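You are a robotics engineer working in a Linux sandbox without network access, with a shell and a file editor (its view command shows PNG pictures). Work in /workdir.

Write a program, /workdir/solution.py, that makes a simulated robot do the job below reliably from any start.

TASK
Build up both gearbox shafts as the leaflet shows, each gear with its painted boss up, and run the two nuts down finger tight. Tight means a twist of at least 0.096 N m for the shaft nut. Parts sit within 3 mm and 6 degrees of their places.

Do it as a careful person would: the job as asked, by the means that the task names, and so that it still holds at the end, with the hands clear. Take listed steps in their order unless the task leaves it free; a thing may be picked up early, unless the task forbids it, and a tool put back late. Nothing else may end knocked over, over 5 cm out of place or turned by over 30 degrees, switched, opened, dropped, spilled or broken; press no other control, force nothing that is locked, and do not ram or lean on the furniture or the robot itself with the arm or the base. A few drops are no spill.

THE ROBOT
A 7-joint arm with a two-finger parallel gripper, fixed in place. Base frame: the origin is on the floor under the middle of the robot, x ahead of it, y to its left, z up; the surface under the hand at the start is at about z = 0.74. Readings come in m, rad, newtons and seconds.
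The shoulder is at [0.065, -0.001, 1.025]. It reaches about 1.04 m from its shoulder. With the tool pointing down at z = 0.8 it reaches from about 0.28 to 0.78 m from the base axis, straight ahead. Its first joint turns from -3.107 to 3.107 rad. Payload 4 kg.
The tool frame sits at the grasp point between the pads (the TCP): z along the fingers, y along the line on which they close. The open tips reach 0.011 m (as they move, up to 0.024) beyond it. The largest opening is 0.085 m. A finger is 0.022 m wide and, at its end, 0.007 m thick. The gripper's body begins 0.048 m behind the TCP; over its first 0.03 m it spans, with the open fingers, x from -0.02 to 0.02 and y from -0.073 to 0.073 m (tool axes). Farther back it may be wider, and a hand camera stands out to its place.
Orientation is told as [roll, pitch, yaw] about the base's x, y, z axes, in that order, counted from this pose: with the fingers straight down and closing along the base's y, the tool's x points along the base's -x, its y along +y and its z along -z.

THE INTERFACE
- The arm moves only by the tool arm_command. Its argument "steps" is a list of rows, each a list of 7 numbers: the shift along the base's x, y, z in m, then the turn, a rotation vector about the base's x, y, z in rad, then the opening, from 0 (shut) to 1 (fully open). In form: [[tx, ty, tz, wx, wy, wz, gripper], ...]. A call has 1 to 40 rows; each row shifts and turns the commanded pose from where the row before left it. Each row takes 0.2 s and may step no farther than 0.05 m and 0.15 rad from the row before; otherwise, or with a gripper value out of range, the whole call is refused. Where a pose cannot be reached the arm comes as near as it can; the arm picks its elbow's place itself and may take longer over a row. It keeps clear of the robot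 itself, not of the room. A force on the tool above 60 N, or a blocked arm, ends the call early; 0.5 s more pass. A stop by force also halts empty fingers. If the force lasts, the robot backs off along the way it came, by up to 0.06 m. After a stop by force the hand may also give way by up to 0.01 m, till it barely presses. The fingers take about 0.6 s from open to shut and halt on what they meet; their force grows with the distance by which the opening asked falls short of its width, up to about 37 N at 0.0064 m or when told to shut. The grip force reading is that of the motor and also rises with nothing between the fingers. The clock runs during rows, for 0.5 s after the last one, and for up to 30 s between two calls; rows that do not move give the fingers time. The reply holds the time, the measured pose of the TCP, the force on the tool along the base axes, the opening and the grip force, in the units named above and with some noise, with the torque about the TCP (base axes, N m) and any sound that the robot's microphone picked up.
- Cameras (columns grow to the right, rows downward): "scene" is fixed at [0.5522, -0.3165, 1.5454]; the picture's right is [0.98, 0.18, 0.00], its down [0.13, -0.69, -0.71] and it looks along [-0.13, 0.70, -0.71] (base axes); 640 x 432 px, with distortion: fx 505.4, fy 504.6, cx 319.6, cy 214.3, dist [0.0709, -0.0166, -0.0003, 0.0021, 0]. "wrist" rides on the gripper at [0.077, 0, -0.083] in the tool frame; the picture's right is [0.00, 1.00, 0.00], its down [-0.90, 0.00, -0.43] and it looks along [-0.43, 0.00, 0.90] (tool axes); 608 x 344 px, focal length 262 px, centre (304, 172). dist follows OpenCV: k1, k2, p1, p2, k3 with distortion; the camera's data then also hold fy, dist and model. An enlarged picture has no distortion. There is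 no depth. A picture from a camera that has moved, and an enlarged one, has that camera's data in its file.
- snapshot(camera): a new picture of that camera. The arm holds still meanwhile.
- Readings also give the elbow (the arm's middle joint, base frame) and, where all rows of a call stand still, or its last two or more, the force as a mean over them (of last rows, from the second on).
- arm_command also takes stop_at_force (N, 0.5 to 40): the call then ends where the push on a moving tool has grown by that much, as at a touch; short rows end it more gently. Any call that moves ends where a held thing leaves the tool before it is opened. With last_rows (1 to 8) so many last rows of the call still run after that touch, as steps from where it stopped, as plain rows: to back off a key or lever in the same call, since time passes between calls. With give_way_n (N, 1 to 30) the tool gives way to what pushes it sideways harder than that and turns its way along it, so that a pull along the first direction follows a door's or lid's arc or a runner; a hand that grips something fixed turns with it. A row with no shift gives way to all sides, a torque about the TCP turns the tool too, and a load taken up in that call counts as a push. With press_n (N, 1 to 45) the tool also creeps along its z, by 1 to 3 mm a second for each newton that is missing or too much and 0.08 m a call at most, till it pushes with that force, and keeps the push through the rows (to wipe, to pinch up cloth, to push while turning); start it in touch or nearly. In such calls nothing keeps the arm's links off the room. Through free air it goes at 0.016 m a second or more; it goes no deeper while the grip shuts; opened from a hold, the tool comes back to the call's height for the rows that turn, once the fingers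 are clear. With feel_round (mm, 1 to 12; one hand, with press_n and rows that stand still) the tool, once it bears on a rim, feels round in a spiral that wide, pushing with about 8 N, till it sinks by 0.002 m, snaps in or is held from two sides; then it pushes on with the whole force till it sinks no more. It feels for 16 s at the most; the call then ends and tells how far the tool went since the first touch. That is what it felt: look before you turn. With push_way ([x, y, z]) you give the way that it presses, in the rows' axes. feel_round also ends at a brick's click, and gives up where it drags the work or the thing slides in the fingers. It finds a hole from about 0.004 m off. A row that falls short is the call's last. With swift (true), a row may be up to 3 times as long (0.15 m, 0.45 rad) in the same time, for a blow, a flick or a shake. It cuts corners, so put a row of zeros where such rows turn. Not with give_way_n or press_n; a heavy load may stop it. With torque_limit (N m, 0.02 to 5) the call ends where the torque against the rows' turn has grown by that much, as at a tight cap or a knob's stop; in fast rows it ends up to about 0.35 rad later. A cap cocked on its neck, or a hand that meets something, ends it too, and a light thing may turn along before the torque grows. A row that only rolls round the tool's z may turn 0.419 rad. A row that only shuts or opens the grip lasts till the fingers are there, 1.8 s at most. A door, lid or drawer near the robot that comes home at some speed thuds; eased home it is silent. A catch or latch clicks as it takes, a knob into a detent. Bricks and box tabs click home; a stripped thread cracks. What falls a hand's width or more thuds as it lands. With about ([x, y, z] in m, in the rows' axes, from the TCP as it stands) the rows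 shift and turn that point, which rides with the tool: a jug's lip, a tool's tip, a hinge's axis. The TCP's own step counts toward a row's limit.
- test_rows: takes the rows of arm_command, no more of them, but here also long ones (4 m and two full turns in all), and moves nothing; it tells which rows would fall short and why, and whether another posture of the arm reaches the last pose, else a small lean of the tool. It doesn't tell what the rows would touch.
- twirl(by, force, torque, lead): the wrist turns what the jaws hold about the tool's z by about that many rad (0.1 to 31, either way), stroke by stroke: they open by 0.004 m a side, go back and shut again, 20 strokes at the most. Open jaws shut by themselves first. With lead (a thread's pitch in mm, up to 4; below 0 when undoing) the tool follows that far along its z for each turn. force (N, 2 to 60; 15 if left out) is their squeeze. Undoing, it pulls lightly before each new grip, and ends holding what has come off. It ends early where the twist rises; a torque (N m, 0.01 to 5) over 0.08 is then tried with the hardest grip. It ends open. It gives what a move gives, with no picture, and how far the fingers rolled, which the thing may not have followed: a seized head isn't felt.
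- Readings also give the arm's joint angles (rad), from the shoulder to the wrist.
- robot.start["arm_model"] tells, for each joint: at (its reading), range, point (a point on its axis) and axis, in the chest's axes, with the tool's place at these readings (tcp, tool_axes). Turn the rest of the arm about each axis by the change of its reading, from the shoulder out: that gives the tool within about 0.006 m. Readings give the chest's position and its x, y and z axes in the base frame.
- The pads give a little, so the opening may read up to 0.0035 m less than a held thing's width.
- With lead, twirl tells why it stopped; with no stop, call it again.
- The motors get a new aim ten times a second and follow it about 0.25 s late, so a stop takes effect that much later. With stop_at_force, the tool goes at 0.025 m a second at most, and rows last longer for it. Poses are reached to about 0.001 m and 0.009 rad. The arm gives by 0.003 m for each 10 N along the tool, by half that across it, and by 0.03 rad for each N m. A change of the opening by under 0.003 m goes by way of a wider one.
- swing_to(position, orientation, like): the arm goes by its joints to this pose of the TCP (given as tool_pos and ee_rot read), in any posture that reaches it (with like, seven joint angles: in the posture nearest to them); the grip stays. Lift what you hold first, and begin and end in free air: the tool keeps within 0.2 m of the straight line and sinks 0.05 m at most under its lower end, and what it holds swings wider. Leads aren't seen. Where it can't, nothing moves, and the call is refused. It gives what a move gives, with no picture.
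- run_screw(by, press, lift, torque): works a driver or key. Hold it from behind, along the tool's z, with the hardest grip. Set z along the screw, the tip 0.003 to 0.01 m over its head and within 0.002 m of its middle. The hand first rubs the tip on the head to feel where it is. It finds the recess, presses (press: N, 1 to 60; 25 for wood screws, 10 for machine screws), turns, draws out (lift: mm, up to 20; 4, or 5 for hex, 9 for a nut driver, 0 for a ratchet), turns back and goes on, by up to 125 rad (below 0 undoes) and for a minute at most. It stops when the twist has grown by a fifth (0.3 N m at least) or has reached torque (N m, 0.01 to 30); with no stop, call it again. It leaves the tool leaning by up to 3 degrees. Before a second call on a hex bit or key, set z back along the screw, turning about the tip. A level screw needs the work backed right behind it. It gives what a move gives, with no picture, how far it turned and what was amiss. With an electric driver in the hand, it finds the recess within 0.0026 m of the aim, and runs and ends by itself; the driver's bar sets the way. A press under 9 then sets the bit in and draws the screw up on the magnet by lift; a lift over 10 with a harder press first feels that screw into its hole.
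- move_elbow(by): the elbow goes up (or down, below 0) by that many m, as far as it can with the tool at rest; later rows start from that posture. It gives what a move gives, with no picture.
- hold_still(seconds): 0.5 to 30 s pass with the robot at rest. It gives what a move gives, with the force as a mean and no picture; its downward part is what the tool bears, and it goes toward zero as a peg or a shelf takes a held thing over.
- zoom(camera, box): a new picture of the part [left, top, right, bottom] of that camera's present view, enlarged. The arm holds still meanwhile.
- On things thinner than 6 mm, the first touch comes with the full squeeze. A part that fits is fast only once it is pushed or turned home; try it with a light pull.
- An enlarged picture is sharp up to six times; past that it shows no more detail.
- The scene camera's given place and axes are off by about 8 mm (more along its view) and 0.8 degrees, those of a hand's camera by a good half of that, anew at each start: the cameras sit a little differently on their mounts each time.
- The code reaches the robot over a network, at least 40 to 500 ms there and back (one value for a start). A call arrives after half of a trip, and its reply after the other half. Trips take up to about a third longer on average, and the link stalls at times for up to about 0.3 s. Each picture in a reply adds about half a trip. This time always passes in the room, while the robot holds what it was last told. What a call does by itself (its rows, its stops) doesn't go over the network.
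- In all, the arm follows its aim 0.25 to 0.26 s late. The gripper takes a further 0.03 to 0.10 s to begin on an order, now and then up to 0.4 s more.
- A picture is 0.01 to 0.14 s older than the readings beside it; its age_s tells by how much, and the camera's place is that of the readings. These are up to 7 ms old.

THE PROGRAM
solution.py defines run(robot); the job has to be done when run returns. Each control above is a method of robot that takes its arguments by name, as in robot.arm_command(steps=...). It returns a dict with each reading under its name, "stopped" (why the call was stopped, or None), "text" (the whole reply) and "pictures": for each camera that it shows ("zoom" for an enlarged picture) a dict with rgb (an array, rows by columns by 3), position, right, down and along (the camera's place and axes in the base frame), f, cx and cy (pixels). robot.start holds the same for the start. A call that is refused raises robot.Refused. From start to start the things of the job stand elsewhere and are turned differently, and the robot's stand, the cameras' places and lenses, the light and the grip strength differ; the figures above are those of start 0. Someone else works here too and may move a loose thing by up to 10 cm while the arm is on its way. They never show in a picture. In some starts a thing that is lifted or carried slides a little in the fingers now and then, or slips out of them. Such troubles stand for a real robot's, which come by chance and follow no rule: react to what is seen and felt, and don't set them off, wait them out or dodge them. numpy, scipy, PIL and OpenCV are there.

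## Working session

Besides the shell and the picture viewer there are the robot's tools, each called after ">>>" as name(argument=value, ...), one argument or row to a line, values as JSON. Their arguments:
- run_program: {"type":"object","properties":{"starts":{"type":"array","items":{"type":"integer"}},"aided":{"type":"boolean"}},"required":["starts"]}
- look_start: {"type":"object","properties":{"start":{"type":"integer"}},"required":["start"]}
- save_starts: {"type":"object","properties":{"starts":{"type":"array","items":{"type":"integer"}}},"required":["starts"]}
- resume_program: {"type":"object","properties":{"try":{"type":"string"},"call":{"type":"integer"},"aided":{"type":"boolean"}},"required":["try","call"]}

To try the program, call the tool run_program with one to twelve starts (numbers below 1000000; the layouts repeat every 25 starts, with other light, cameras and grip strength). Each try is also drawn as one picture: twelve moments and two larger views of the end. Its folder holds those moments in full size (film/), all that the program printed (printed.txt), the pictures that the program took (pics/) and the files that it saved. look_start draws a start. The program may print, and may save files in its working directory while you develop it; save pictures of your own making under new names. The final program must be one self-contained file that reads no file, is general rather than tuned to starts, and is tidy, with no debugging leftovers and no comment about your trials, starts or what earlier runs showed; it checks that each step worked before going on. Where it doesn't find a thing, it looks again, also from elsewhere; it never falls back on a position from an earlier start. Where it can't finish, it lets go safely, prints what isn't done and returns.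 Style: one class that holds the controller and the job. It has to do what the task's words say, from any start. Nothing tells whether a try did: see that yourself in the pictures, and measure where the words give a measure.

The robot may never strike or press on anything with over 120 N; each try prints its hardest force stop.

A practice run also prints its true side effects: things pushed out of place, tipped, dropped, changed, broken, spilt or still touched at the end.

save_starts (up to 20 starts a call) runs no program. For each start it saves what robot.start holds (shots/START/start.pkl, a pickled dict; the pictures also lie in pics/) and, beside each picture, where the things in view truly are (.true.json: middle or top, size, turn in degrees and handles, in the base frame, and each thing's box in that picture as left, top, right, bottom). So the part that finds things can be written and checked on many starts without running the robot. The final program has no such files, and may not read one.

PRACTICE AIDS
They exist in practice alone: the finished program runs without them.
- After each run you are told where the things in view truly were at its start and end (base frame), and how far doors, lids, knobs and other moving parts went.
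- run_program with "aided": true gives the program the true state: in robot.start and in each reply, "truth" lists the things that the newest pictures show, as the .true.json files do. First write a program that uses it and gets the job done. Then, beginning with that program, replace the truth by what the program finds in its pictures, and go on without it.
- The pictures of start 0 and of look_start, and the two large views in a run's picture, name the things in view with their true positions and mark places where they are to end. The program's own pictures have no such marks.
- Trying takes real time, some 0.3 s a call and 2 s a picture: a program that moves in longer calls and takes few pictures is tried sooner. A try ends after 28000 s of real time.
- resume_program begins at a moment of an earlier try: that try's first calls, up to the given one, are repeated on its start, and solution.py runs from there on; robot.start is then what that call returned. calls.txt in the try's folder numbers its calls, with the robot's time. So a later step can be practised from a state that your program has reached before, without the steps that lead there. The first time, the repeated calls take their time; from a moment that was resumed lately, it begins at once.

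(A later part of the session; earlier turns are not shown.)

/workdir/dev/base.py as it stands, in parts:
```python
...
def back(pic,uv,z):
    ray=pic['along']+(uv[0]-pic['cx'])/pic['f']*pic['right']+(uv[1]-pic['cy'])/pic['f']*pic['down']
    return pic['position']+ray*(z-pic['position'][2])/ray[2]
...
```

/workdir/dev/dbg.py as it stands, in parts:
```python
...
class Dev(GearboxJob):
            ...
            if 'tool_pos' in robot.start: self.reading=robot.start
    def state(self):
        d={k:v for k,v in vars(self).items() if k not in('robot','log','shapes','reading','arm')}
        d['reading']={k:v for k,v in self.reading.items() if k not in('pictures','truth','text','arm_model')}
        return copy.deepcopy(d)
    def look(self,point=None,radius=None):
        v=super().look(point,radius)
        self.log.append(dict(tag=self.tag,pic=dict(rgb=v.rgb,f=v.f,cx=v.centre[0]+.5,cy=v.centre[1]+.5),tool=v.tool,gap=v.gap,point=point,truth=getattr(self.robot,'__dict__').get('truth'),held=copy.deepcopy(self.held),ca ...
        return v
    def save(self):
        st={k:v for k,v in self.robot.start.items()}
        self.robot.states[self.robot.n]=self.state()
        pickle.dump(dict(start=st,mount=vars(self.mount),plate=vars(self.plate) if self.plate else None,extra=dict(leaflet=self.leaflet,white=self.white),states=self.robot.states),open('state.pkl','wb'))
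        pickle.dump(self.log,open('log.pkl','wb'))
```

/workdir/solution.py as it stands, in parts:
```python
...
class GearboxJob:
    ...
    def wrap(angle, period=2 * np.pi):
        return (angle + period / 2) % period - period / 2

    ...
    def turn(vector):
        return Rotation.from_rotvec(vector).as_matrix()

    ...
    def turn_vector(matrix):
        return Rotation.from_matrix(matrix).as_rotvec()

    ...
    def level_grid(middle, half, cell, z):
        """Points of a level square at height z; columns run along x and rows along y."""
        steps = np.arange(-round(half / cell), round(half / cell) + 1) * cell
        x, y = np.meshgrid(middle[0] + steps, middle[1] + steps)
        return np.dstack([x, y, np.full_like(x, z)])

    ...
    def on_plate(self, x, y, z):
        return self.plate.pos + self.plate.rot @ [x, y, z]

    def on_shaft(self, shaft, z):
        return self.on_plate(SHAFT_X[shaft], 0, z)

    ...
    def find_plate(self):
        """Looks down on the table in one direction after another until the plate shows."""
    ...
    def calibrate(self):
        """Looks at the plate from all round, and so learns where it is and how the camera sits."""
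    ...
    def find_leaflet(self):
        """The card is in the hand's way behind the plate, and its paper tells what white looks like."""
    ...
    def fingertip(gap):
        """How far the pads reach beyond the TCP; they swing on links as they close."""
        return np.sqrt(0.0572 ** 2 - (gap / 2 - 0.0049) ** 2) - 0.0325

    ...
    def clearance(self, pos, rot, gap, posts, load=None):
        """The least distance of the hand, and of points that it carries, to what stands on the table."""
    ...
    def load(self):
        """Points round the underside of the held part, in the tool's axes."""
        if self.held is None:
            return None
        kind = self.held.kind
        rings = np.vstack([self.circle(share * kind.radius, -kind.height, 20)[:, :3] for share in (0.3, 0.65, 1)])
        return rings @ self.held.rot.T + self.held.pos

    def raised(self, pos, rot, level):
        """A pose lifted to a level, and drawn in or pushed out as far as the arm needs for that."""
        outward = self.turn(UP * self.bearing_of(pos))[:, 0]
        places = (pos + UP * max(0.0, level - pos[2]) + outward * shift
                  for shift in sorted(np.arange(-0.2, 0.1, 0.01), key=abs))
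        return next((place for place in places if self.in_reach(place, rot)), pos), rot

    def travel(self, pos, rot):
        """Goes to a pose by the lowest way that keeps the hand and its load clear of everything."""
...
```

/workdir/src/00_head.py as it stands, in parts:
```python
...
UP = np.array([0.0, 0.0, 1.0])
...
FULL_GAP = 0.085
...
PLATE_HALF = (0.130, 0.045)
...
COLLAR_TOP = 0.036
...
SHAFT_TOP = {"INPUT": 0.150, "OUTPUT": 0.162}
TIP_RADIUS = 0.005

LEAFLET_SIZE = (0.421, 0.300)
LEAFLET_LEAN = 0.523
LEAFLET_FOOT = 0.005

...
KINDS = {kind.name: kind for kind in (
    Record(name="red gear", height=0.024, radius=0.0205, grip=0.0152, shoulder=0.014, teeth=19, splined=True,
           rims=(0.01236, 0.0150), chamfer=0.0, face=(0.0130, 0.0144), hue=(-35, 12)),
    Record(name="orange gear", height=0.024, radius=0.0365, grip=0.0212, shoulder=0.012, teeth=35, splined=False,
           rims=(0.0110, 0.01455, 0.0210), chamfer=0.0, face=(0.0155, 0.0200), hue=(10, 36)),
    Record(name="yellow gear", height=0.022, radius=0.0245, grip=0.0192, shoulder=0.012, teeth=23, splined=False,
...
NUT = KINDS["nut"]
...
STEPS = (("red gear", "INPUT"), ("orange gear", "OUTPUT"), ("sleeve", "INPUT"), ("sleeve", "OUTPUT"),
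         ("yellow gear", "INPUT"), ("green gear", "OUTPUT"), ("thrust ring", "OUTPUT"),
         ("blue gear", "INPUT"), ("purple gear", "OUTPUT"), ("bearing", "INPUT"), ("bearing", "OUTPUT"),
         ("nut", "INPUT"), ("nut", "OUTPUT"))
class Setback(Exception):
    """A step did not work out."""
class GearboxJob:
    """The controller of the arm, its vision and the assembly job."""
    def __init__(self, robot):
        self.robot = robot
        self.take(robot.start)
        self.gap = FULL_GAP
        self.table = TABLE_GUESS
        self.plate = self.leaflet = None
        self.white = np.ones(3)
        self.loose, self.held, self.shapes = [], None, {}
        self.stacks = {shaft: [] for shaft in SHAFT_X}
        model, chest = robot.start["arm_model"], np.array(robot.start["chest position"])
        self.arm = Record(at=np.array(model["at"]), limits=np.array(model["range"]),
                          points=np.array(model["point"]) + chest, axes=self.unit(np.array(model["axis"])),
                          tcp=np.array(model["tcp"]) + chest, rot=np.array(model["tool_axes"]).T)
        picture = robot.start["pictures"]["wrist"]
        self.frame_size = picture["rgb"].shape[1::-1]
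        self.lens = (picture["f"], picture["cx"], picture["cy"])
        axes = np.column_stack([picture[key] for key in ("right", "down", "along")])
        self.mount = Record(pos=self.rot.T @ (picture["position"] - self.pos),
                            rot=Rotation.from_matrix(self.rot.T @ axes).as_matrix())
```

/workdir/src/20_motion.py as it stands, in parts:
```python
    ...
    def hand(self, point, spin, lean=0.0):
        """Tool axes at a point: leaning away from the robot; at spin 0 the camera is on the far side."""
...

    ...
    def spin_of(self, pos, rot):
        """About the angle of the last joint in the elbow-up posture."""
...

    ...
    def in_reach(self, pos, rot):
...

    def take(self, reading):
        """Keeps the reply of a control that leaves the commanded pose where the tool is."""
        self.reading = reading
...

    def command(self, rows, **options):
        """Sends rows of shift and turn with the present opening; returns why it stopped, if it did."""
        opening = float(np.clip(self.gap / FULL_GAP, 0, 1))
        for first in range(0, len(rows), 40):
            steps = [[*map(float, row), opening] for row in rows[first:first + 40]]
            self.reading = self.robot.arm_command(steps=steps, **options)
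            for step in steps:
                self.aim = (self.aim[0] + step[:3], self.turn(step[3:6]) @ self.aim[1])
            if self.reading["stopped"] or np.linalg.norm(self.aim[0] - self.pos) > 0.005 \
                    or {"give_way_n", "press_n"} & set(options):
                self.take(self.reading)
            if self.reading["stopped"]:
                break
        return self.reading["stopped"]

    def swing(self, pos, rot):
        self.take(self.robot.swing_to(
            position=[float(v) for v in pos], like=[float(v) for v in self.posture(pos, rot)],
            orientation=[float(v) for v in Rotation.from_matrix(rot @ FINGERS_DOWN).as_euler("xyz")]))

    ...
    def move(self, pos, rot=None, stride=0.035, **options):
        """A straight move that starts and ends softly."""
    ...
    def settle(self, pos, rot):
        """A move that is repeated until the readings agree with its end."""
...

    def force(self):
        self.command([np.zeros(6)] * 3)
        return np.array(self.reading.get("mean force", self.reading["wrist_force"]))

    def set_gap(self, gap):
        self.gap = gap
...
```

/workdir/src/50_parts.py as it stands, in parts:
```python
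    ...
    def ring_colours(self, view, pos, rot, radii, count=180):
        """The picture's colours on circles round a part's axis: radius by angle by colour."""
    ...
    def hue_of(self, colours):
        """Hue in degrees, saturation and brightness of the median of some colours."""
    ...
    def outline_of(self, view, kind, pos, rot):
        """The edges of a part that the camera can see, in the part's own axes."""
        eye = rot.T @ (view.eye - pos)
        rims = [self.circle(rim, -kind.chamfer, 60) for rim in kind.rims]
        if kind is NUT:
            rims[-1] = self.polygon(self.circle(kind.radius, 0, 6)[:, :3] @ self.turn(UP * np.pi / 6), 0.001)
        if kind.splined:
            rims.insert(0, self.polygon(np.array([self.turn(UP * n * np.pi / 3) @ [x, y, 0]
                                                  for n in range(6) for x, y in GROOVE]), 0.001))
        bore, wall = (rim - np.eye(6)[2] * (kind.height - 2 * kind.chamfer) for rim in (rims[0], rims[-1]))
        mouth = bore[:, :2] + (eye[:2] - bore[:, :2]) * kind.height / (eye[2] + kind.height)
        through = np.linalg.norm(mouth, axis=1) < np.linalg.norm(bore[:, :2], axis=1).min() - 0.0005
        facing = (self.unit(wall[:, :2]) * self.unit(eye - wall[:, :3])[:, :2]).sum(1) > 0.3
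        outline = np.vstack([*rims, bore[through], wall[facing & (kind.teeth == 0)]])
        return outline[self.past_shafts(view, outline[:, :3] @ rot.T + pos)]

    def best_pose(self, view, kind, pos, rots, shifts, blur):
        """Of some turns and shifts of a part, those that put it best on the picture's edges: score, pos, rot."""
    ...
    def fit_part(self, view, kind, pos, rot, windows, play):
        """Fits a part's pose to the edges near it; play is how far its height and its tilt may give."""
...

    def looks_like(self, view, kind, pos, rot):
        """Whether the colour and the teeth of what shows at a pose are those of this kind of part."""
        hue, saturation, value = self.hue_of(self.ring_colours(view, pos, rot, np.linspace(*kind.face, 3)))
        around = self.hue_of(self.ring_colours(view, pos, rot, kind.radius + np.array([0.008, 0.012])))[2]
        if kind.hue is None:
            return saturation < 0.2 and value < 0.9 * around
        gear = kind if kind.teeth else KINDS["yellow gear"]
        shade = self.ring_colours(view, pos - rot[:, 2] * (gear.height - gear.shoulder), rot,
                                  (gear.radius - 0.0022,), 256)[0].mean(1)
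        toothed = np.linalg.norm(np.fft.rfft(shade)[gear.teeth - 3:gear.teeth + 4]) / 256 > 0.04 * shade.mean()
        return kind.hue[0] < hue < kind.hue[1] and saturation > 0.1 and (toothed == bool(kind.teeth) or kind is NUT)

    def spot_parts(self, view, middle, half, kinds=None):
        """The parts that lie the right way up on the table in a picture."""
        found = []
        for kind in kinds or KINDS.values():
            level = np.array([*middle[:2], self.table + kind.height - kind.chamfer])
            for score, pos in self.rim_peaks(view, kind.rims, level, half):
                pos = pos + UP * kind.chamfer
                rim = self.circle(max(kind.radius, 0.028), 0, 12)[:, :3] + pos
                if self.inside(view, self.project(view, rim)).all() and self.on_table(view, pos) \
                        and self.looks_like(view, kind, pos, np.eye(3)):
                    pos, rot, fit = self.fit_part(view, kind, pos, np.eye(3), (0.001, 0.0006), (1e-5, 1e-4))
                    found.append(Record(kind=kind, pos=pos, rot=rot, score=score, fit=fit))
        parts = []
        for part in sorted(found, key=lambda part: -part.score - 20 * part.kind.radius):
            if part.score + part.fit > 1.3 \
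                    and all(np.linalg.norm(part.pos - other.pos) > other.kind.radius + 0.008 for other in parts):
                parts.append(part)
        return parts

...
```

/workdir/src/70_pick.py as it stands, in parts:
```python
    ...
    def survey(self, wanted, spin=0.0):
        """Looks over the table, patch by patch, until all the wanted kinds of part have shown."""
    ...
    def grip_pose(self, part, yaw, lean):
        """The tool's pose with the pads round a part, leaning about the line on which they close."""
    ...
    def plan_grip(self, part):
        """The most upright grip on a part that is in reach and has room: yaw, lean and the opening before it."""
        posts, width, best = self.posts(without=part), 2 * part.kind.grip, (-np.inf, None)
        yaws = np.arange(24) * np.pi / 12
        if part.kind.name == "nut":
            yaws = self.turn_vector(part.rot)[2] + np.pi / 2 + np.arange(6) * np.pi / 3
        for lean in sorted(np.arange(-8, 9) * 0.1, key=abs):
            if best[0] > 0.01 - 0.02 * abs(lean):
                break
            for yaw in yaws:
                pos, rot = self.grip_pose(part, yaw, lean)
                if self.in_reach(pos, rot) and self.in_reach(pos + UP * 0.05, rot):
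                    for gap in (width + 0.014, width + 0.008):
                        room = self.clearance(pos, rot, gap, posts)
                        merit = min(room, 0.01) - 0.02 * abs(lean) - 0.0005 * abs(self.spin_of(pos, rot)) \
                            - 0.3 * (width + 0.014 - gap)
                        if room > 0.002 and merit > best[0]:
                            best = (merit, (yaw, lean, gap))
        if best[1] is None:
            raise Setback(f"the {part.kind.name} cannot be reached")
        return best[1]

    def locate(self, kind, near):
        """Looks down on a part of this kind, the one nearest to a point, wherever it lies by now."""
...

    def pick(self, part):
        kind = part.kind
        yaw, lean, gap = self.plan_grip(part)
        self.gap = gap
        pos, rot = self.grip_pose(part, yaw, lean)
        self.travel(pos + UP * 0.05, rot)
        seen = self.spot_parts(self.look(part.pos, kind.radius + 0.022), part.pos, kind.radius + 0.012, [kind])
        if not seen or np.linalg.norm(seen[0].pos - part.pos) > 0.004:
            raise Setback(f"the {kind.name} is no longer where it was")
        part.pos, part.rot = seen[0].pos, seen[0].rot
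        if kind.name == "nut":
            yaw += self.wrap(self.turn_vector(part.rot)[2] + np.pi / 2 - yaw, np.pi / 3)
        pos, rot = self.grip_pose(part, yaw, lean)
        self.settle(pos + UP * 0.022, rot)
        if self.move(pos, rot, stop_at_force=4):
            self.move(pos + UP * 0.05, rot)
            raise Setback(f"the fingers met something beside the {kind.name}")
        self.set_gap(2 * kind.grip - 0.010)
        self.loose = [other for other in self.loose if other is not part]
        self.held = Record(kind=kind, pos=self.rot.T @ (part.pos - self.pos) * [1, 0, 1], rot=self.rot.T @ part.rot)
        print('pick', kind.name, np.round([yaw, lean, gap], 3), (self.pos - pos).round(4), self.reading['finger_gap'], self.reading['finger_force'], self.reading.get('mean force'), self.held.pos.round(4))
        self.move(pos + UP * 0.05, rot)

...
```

```bash
cd /workdir; python3 - <<'E'
s=open('src/20_motion.py').read()
s=s.replace('''                self.take(self.reading)
            if self.reading["stopped"]:
''','''                self.take(self.reading)
            self.check_grip()
            if self.reading["stopped"]:
''')
s=s.replace('''    def swing(self''','''    def check_grip(self):
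        """Notices when the held part is gone; it is then looked for under the hand first."""
        if self.held and (self.reading["finger_gap"] < 2 * self.held.kind.grip - 0.006
                          or "left the tool" in (self.reading["stopped"] or "")):
            kind, self.held = self.held.kind, None
            self.loose.append(Record(kind=kind, pos=np.array([*self.pos[:2], self.table + kind.height]), rot=np.eye(3)))
            raise Setback(f"the {kind.name} is not in the fingers")

    def swing(self''')
s=s.replace('''    def force(self):
        self.command([np.zeros(6)] * 3)
        return np.array(self.reading.get("mean force", self.reading["wrist_force"]))

''','')
open('src/20_motion.py','w').write(s)

s=open('src/70_pick.py').read()
a=s.index('    def pick(self')
s=s[:a]+'''    def reach_round(self, part):
        """Brings the open fingers round a part, after a last look at it from close by."""
        kind = part.kind
        yaw, lean, self.gap = self.plan_grip(part)
        pos, rot = self.grip_pose(part, yaw, lean)
        self.travel(pos + UP * 0.05, rot)
        view = self.look(part.pos, kind.radius + 0.022)
        shifts = self.level_grid((0, 0), 0.004, 0.0004, 0).reshape(-1, 3)
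        score, at, axes = self.best_pose(view, kind, part.pos, [part.rot], shifts, 0.0003)
        at, axes, fit = self.fit_part(view, kind, at, axes, (0.001, 0.0006), (1e-5, 1e-4))
        self.debug('close', kind.name, round(score, 2), round(fit, 2), ((at - part.pos) * 1000).round(1), np.round([yaw, lean, self.gap], 3))
        if score + fit < 1.1:
            raise Setback(f"the {kind.name} is no longer where it was")
        part.pos, part.rot = at, axes
        if kind is NUT:
            yaw += self.wrap(self.turn_vector(part.rot)[2] + np.pi / 2 - yaw, np.pi / 3)
        pos, rot = self.grip_pose(part, yaw, lean)
        if self.settle(pos + UP * 0.022, rot) or self.move(pos, rot, stop_at_force=4):
            raise Setback(f"the fingers met something beside the {kind.name}")

    def grasp(self, part):
        kind = part.kind
        self.reach_round(part)
        self.set_gap(2 * kind.grip - 0.010)
        if abs(self.reading["finger_gap"] + 0.001 - 2 * kind.grip) > 0.003:
            raise Setback(f"the fingers did not close on the {kind.name}")
        self.loose = [other for other in self.loose if other is not part]
        self.held = Record(kind=kind, pos=self.rot.T @ (part.pos - self.pos) * [1, 0, 1], rot=self.rot.T @ part.rot)

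    def fetch(self, kind, near):
        """Picks up a loose part. A nut has to sit square in the hand, so a far one is first set down nearer."""
        self.grasp(self.locate(kind, near))
        self.move(self.pos + UP * 0.05)
        if kind is NUT and abs(self.held.rot[2, 2]) < np.cos(0.08):
            self.put_down()
            self.grasp(self.locate(kind, self.pos))
            self.move(self.pos + UP * 0.05)

    def measure_held(self):
        """Sees how the part sits between the pads, as it may have slid."""
        kind, pos, rot = self.held.kind, self.pos + self.rot @ self.held.pos, self.rot @ self.held.rot
        view = self.look(pos, kind.grip + 0.01)
        shifts = self.level_grid((0, 0), 0.008, 0.0005, 0).reshape(-1, 3)[:, [0, 2, 1]] @ self.rot.T
        rots = self.turn(np.outer(np.arange(-0.3, 0.31, 0.05), self.rot[:, 1])) @ rot
        score, pos, rot = self.best_pose(view, kind, pos, rots, shifts, 0.0003)
        pos, rot, fit = self.fit_part(view, kind, pos, rot, (0.001, 0.0006, 0.0004), (0.02, 0.3))
        self.debug('held', kind.name, round(score, 2), round(fit, 2), ((self.rot.T @ (pos - self.pos) - self.held.pos) * 1000).round(1), np.degrees(self.turn_vector(self.rot.T @ rot @ self.held.rot.T)).round(1))
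        if fit < 0.7:
            raise Setback(f"the {kind.name} does not sit well in the fingers")
        self.held.pos, self.held.rot = self.rot.T @ (pos - self.pos), self.rot.T @ rot

    def underside(self):
        """The middle of the held part's lower face."""
        return self.pos + self.rot @ (self.held.pos - self.held.rot[:, 2] * self.held.kind.height)

    def holding_at(self, point, yaw):
        """The tool's pose that holds the part upright with the middle of its underside at a point."""
        rot = self.turn(UP * yaw) @ self.held.rot.T
        return point + UP * self.held.kind.height - rot @ self.held.pos, rot

    def shift_to(self, height, force):
        """Moves the held part straight to a height, giving way to the sides; returns how far it ends above that."""
        way = self.table + height - self.underside()[2]
        count = int(abs(way) / 0.004) + 1
        self.command([np.eye(6)[2] * way / count] * count, stop_at_force=force, give_way_n=2)
        self.debug('shift', height, ((self.underside() - self.plate.pos) @ self.plate.rot * 1000).round(1), self.reading['wrist_force'], self.reading['stopped'])
        return self.underside()[2] - self.table - height

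    def release(self):
        kind, self.held = self.held.kind, None
        self.set_gap(2 * kind.grip + 0.010)

    def put_down(self):
        """Sets the held part on the nearest bare spot of the table that an upright hand reaches."""
        kind, posts, yaw = self.held.kind, self.posts(), self.turn_vector(self.rot @ self.held.rot)[2]
        spots = [self.on_plate(x, y, 0) for x in np.arange(-0.34, 0.35, 0.02) for y in np.arange(-0.15, 0.16, 0.02)
                 if max(abs(x) - PLATE_HALF[0], abs(y) - PLATE_HALF[1]) > kind.radius + 0.02]
        for spot in sorted(spots, key=lambda spot: np.linalg.norm(spot - self.pos)):
            pos, rot = self.holding_at(spot, yaw)
            if (np.linalg.norm(posts[:, :2] - spot[:2], axis=1) - posts[:, 2]).min() > kind.radius + 0.02 \\
                    and self.in_reach(spot + UP * 0.12, self.hand(spot, 0.0)) and self.in_reach(pos, rot) \\
                    and self.clearance(pos, rot, self.gap + 0.02, posts) > 0.008:
                self.travel(pos + UP * 0.04, rot)
                if self.shift_to(-0.002, 4) < 0.012:
                    self.release()
                    self.loose.append(Record(kind=kind, pos=spot + UP * kind.height, rot=self.turn(UP * yaw)))
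                    self.move(self.pos + UP * 0.05)
                    return
                self.move(self.pos + UP * 0.05)
        raise Setback(f"there is no room to set the {kind.name} down")
'''
s=s.replace('kind.name == "nut"','kind is NUT')
open('src/70_pick.py','w').write(s)
E
cat > src/80_fit.py <<'E'

    # ------------------------------------------------------------------ putting a part on its shaft

    def seat_of(self, shaft):
        return COLLAR_TOP + sum(part.kind.height for part in self.stacks[shaft])

    def above_seat(self, part, shaft):
        return part.pos[2] - part.kind.height - self.table - self.seat_of(shaft)

    def lowest_hold(self, shaft, yaw):
        """How far down a shaft the hand can take the part before the shaft's end would meet the palm."""
        posts, seat = self.posts(), self.seat_of(shaft)
        for height in np.arange(seat, SHAFT_TOP[shaft], 0.002):
            pos, rot = self.holding_at(self.on_shaft(shaft, height), yaw)
            if self.in_reach(pos, rot) and self.clearance(pos, rot, self.gap + 0.016, posts) > 0.0015:
                return height + 0.003 * (height > seat)
        return np.inf

    def line_up(self, shaft, yaw):
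        """Holds the part just over a shaft's end, in line with it."""
        self.travel(*self.holding_at(self.on_shaft(shaft, SHAFT_TOP[shaft] + 0.02), yaw))
        self.measure_held()
        if self.settle(*self.holding_at(self.on_shaft(shaft, SHAFT_TOP[shaft] + 0.003), yaw)):
            raise Setback(f"the {self.held.kind.name} does not get over its shaft")

    def slide_on(self, shaft):
        """Takes the held part down its shaft, a splined one with its grooves on the splines, and lets it go."""
        kind, top = self.held.kind, SHAFT_TOP[shaft]
        yaws = self.turn_vector(self.plate.rot)[2] + np.arange(0, 2 * np.pi, np.pi / (3 if kind.splined else 6))
        poses = [(yaw, self.holding_at(self.on_shaft(shaft, top + 0.02), yaw)) for yaw in yaws]
        effort, yaw = min(((self.lowest_hold(shaft, yaw) + 0.001 * abs(self.spin_of(*pose)), yaw)
                           for yaw, pose in poses if self.in_reach(*pose)), default=(np.inf, None))
        if effort > top:
            raise Setback(f"the hand cannot bring the {kind.name} to its shaft")
        self.line_up(shaft, yaw)
        if self.shift_to(min(self.lowest_hold(shaft, yaw), top - 0.01), 10) > 0.003:
            self.shift_to(top + 0.01, 20)
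            self.line_up(shaft, yaw)
            self.shift_to(min(self.lowest_hold(shaft, yaw), top - 0.01), 10)
        if self.underside()[2] > self.table + top - 0.008:
            raise Setback(f"the {kind.name} does not go onto its shaft")
        self.release()

    def about_part(self):
        return [float(v) for v in self.underside() - self.pos]

    def ease_down(self, part, shaft):
        """Frees a part that hangs on the way down its shaft, by turning it to and fro under a light push."""
        self.grasp(part)
        yaw = self.turn_vector(self.rot @ self.held.rot)[2]
        start = self.underside()[2]
        for step in (0.03, -0.03, -0.03, 0.03):
            if start - self.underside()[2] < 0.004:
                self.command([np.eye(6)[5] * step] * 10, press_n=3, torque_limit=0.2, about=self.about_part())
        self.shift_to(min(self.lowest_hold(shaft, yaw), self.underside()[2] - self.table), 10)
        self.release()

    def spot_on_shaft(self, kind, shaft):
        """The part of this kind that is on a shaft above those already built, if one is."""
        top, seat = SHAFT_TOP[shaft], self.seat_of(shaft)
        over, seated = self.on_shaft(shaft, top + 0.045), self.on_shaft(shaft, seat + kind.height)
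        self.back_off()
        spin = np.clip(self.spin_of(self.pos, self.rot), -2.7, 2.7)
        for spin in (spin, spin - np.copysign(2.0, spin)):
            self.travel(over, self.hand(over, spin))
            view = self.look((seated + self.on_shaft(shaft, top)) / 2, 0.045)
            turns = np.arange(6) * np.pi / 18 if kind is NUT else [0.0]
            score, pos, rot = self.best_pose(view, kind, seated, self.turn(np.outer(turns, UP)) @ self.plate.rot,
                                             np.outer(np.arange(-0.002, top - seat, 0.0005), UP), 0.0002)
            pos, rot, fit = self.fit_part(view, kind, pos, rot, (0.001, 0.0006), (0.002, 0.02))
            self.debug('shaft', kind.name, round(score, 2), round(fit, 2), ((pos - seated) * 1000).round(1))
            if score + fit > 1.25 and self.has_colour(view, kind, pos, rot):
                return Record(kind=kind, pos=self.on_shaft(shaft, pos[2] - self.table),
                              rot=self.turn(UP * self.turn_vector(rot)[2]))
        return None

    def start_nut(self, shaft):
        """Sets the held nut on the thread, gives it most of a turn under a light push and lets it go."""
        over = self.on_shaft(shaft, SHAFT_TOP[shaft])
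        self.line_up(shaft, self.turn_vector(self.hand(over, 2.2) @ self.held.rot)[2])
        if self.shift_to(SHAFT_TOP[shaft] - 0.006, 4) > 0.004:
            raise Setback("the nut does not go over the shaft's end")
        self.command([np.eye(6)[5] * -0.15] * 30, press_n=5, torque_limit=0.15, about=self.about_part())
        self.debug('started', ((self.underside() - self.plate.pos) @ self.plate.rot * 1000).round(1), self.reading['wrist_force'], self.reading['stopped'])
        self.shift_to(self.underside()[2] - self.table + 0.001, 10)
        self.release()

    def run_down(self, nut, shaft):
        """Twirls a nut on; returns whether it has come tight. One that binds above its seat is turned back."""
        self.reach_round(nut)
        start, left = self.pos[2], self.above_seat(nut, shaft)
        by = np.clip(2 * np.pi * left / THREAD_PITCH, 0, 25) + 6
        self.take(self.robot.twirl(by=float(by), lead=1000 * THREAD_PITCH, torque=FINGER_TIGHT))
        tight = "torque asked for" in (self.reading["stopped"] or "")
        self.debug('twirl', round(left, 4), round(start - self.pos[2], 4), self.reading['fingers rolled'], self.reading['stopped'], self.reading['wrist_force'])
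        if tight and left - (start - self.pos[2]) > 0.004:
            self.take(self.robot.twirl(by=-2.0, lead=-1000 * THREAD_PITCH))
            tight = False
        self.set_gap(2 * NUT.grip + 0.014)
        return tight
E
cat > src/85_job.py <<'E'

    # ------------------------------------------------------------------ the job

    def back_off(self):
        """Rises straight up until the hand and its load are clear of the shafts and of what lies near."""
        if self.leaflet is None:
            return
        posts, gap = self.posts(), self.reading["finger_gap"]
        rise = max(0.0, self.table + 0.07 - self.pos[2])
        for shaft, top in SHAFT_TOP.items():
            if np.linalg.norm((self.on_shaft(shaft, 0) - self.pos)[:2]) < 0.04:
                lowest = self.underside()[2] if self.held else self.pos[2] - self.fingertip(gap)
                rise = max(rise, self.table + top + 0.02 - lowest)
        while rise < 0.1 and self.clearance(self.pos + UP * rise, self.rot, gap, posts, self.load()) < 0.008:
            rise += 0.01
        if rise > 0.002:
            self.move(self.pos + UP * rise)

    def let_go(self):
        """Leaves the hand empty and in free air."""
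        if self.held:
            self.back_off()
            self.put_down()
        else:
            self.set_gap(min(FULL_GAP, max(self.gap, self.reading["finger_gap"] + 0.008)))
            self.back_off()

    def persist(self, step, tries):
        """Repeats a step until it returns something; after a setback it begins again with an empty hand."""
        for _ in range(tries):
            try:
                if self.troubled:
                    self.let_go()
                    self.troubled = False
                result = step()
                if result:
                    return result
            except (Setback, self.robot.Refused) as setback:
                print(f"Setback: {setback}")
                self.troubled = True
        raise Setback("too many tries")

    def get_bearings(self):
        self.find_plate()
        self.calibrate()
        self.find_leaflet()
        self.survey(KINDS.values())
        return True

    def assemble(self, kind, shaft):
        """One step of the leaflet. Each round looks where the part is, and does what is left to do from there."""
        brought = tight = False

        def next_round():
            nonlocal brought, tight
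            part = self.spot_on_shaft(kind, shaft) if brought else None
            if part is None:
                self.fetch(kind, self.on_shaft(shaft, 0))
                brought, tight = True, False
                (self.start_nut if kind is NUT else self.slide_on)(shaft)
            elif abs(self.above_seat(part, shaft)) < SEATED and (tight or kind is not NUT):
                return part
            elif kind is NUT:
                tight = self.run_down(part, shaft)
            else:
                self.ease_down(part, shaft)
            return None

        part = self.persist(next_round, 14)
        self.stacks[shaft].append(part)
        self.loose = [other for other in self.loose if np.linalg.norm((other.pos - part.pos)[:2]) > 0.04]

    def run(self):
        left = list(STEPS)
        try:
            self.persist(self.get_bearings, 3)
            while left:
                self.assemble(KINDS[left[0][0]], left[0][1])
                left.pop(0)
            print("Both shafts are built up and both nuts are finger tight.")
        except Setback:
            print("Not done: " + "; ".join(f"{name} on the {shaft} shaft" for name, shaft in left))
        try:
            self.persist(self.withdraw, 3)
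        except Setback:
            print("The hand could not be taken clear.")

    def withdraw(self):
        self.move(*self.raised(self.pos, self.rot, self.table + 0.3))
        return True
E
cat > src/99_run.py <<'E'


def run(robot):
    GearboxJob(robot).run()
E
python3 - <<'E'
s=open('/workdir/src/50_parts.py').read()
a=s.index('    def looks_like'); b=s.index('    def spot_parts')
s=s[:a]+'''    def has_colour(self, view, kind, pos, rot):
        hue, saturation, _ = self.hue_of(self.ring_colours(view, pos, rot, np.linspace(*kind.face, 3)))
        return saturation < 0.2 if kind.hue is None else saturation > 0.1 and kind.hue[0] < hue < kind.hue[1]

    def looks_like(self, view, kind, pos, rot):
        """Whether the colour, the shade and the teeth of what lies at a pose are those of this kind of part."""
        if not self.has_colour(view, kind, pos, rot):
            return False
        if kind.hue is None:
            face, around = (self.hue_of(self.ring_colours(view, pos, rot, radii))[2]
                            for radii in (np.linspace(*kind.face, 3), kind.radius + np.array([0.008, 0.012])))
            return face < 0.9 * around
        gear = kind if kind.teeth else KINDS["yellow gear"]
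        shade = self.ring_colours(view, pos - rot[:, 2] * (gear.height - gear.shoulder), rot,
                                  (gear.radius - 0.0022,), 256)[0].mean(1)
        toothed = np.linalg.norm(np.fft.rfft(shade)[gear.teeth - 3:gear.teeth + 4]) / 256 > 0.04 * shade.mean()
        return toothed == bool(kind.teeth) or kind is NUT

'''+s[b:]
open('/workdir/src/50_parts.py','w').write(s)
s=open('/workdir/src/00_head.py').read()
s=s.replace('''TIP_RADIUS = 0.005
''','''TIP_RADIUS = 0.005
THREAD_PITCH = 0.00175
FINGER_TIGHT = 0.2
SEATED = 0.0025
''')
s=s.replace('''        self.loose, self.held, self.shapes = [], None, {}
''','''        self.loose, self.held, self.shapes = [], None, {}
        self.troubled = False
''')
open('/workdir/src/00_head.py','w').write(s)
s=open('/workdir/dev/dbg.py').read()
s=s.replace('''    def state(self):''','''    def debug(self,*a):
        self.robot.f.write('      # '+' '.join(str(x) for x in a)+'\\n')
    def assemble(self,kind,shaft):
        self.tag=kind.name+' '+shaft[0]
        return super().assemble(kind,shaft)
    def let_go(self):
        self.debug('LET GO'); return super().let_go()
    def state(self):''')
open('/workdir/dev/dbg.py','w').write(s)
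E
cat > dev/full.py <<'E'
def run(robot):
    j=Dev(robot)
    try: j.run()
    finally:
        print('clock',j.reading.get('clock'),'calls',j.robot.n); j.save()
E
cat > dev/mk.sh <<'E'
#!/bin/bash
cd /workdir
if [ -n "$1" ]; then cat src/[0-8]*.py dev/dbg.py dev/$1.py > solution.py; else cat src/*.py | grep -v 'self\.debug(' > solution.py; fi
python3 -m py_compile solution.py
E
dev/mk.sh full; python3 -m pyflakes solution.py 2>/dev/null | head
```

```text
(no output)
```

>>> run_program(
  starts=[25,26],
  aided=true,
)

```text
start 25: the program ran to its end; ended at 806 s after 454 calls; force stops 0; side effects: none; picture: runs/013_start25/film.png
truly, at the start (base frame, m): red marked gear middle [0.163, 0.606, 0.752], turned 116.0 degrees; black spacer sleeve middle [0.271, 0.461, 0.748], turned 101.0 degrees; yellow marked gear middle [0.337, 0.554, 0.751], turned 35.0 degrees; blue marked gear middle [0.212, 0.416, 0.751], turned 55.0 degrees; sealed bearing middle [0.248, 0.309, 0.746], turned 59.0 degrees; orange marked gear middle [0.448, 0.204, 0.752], turned 50.0 degrees; black spacer sleeve middle [0.67, 0.136, 0.748], turned -1.0 degrees; green marked gear middle [0.756, 0.432, 0.752], turned 18.0 degrees; bronze thrust ring middle [0.474, 0.44, 0.745], turned 33.0 degrees; purple marked gear middle [0.798, 0.272, 0.751], turned 28.0 degrees; sealed bearing middle [0.62, 0.22, 0.746], turned -89.0 degrees; shaft nut middle [0.067, 0.499, 0.747], turned 40.0 degrees; shaft nut middle [0.406, 0.504, 0.747], turned 132.0 degrees
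truly, at the end (base frame, m): red marked gear middle [0.382, 0.417, 0.788], turned 134.0 degrees; black spacer sleeve middle [0.382, 0.418, 0.808], turned 92.0 degrees; yellow marked gear middle [0.382, 0.417, 0.827], turned -10.0 degrees; blue marked gear middle [0.382, 0.417, 0.849], turned 16.0 degrees; sealed bearing middle [0.381, 0.417, 0.866], turned 44.0 degrees; orange marked gear middle [0.475, 0.323, 0.788], turned 60.0 degrees; green marked gear middle [0.475, 0.324, 0.828], turned 16.0 degrees; bronze thrust ring middle [0.476, 0.324, 0.845], turned 16.0 degrees; purple marked gear middle [0.476, 0.324, 0.861], turned 75.0 degrees; sealed bearing middle [0.476, 0.324, 0.878], turned -74.0 degrees; shaft nut middle [0.067, 0.499, 0.747], turned 40.0 degrees; shaft nut middle [0.382, 0.417, 0.885], turned 1.0 degrees
Setback: the red gear is not in the fingers
Setback: the fingers did not close on the yellow gear
Setback: the green gear is not in the fingers
Not done: nut on the INPUT shaft; nut on the OUTPUT shaft
clock 805.8 calls 454

start 26: the program ran to its end; ended at 692 s after 414 calls; force stops 0; side effects: none; picture: runs/013_start26/film.png
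truly, at the start (base frame, m): red marked gear middle [0.227, 0.552, 0.752], turned 128.0 degrees; black spacer sleeve middle [0.07, 0.679, 0.748], turned -169.0 degrees; yellow marked gear middle [0.19, 0.464, 0.751], turned 157.0 degrees; blue marked gear middle [0.198, 0.659, 0.751], turned 13.0 degrees; sealed bearing middle [0.31, 0.311, 0.746], turned 150.0 degrees; orange marked gear middle [0.611, 0.407, 0.752], turned 101.0 degrees; black spacer sleeve middle [0.447, 0.104, 0.748], turned -138.0 degrees; green marked gear middle [0.744, 0.104, 0.752], turned 113.0 degrees; bronze thrust ring middle [0.474, 0.195, 0.745], turned 109.0 degrees; purple marked gear middle [0.648, 0.139, 0.751], turned 17.0 degrees; sealed bearing middle [0.563, -0.011, 0.746], turned -137.0 degrees; shaft nut middle [0.044, 0.571, 0.747], turned -135.0 degrees; shaft nut middle [0.422, 0.513, 0.747], turned 158.0 degrees
truly, at the end (base frame, m): red marked gear middle [0.347, 0.453, 0.788], turned 135.0 degrees; black spacer sleeve middle [0.347, 0.452, 0.808], turned 153.0 degrees; yellow marked gear middle [0.347, 0.453, 0.827], turned 142.0 degrees; blue marked gear middle [0.347, 0.453, 0.849], turned 14.0 degrees; sealed bearing middle [0.346, 0.453, 0.866], turned 165.0 degrees; orange marked gear middle [0.44, 0.359, 0.788], turned 120.0 degrees; green marked gear middle [0.44, 0.359, 0.828], turned 135.0 degrees; bronze thrust ring middle [0.44, 0.359, 0.845], turned 123.0 degrees; purple marked gear middle [0.44, 0.359, 0.861], turned 74.0 degrees; sealed bearing middle [0.44, 0.359, 0.878], turned -91.0 degrees; shaft nut middle [0.044, 0.571, 0.747], turned -135.0 degrees; shaft nut middle [0.347, 0.452, 0.885], turned -164.0 degrees; leaflet middle [0.463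, 0.776, 0.873], turned -44.0 degrees
Not done: nut on the INPUT shaft; nut on the OUTPUT shaft
clock 692.1 calls 414
```

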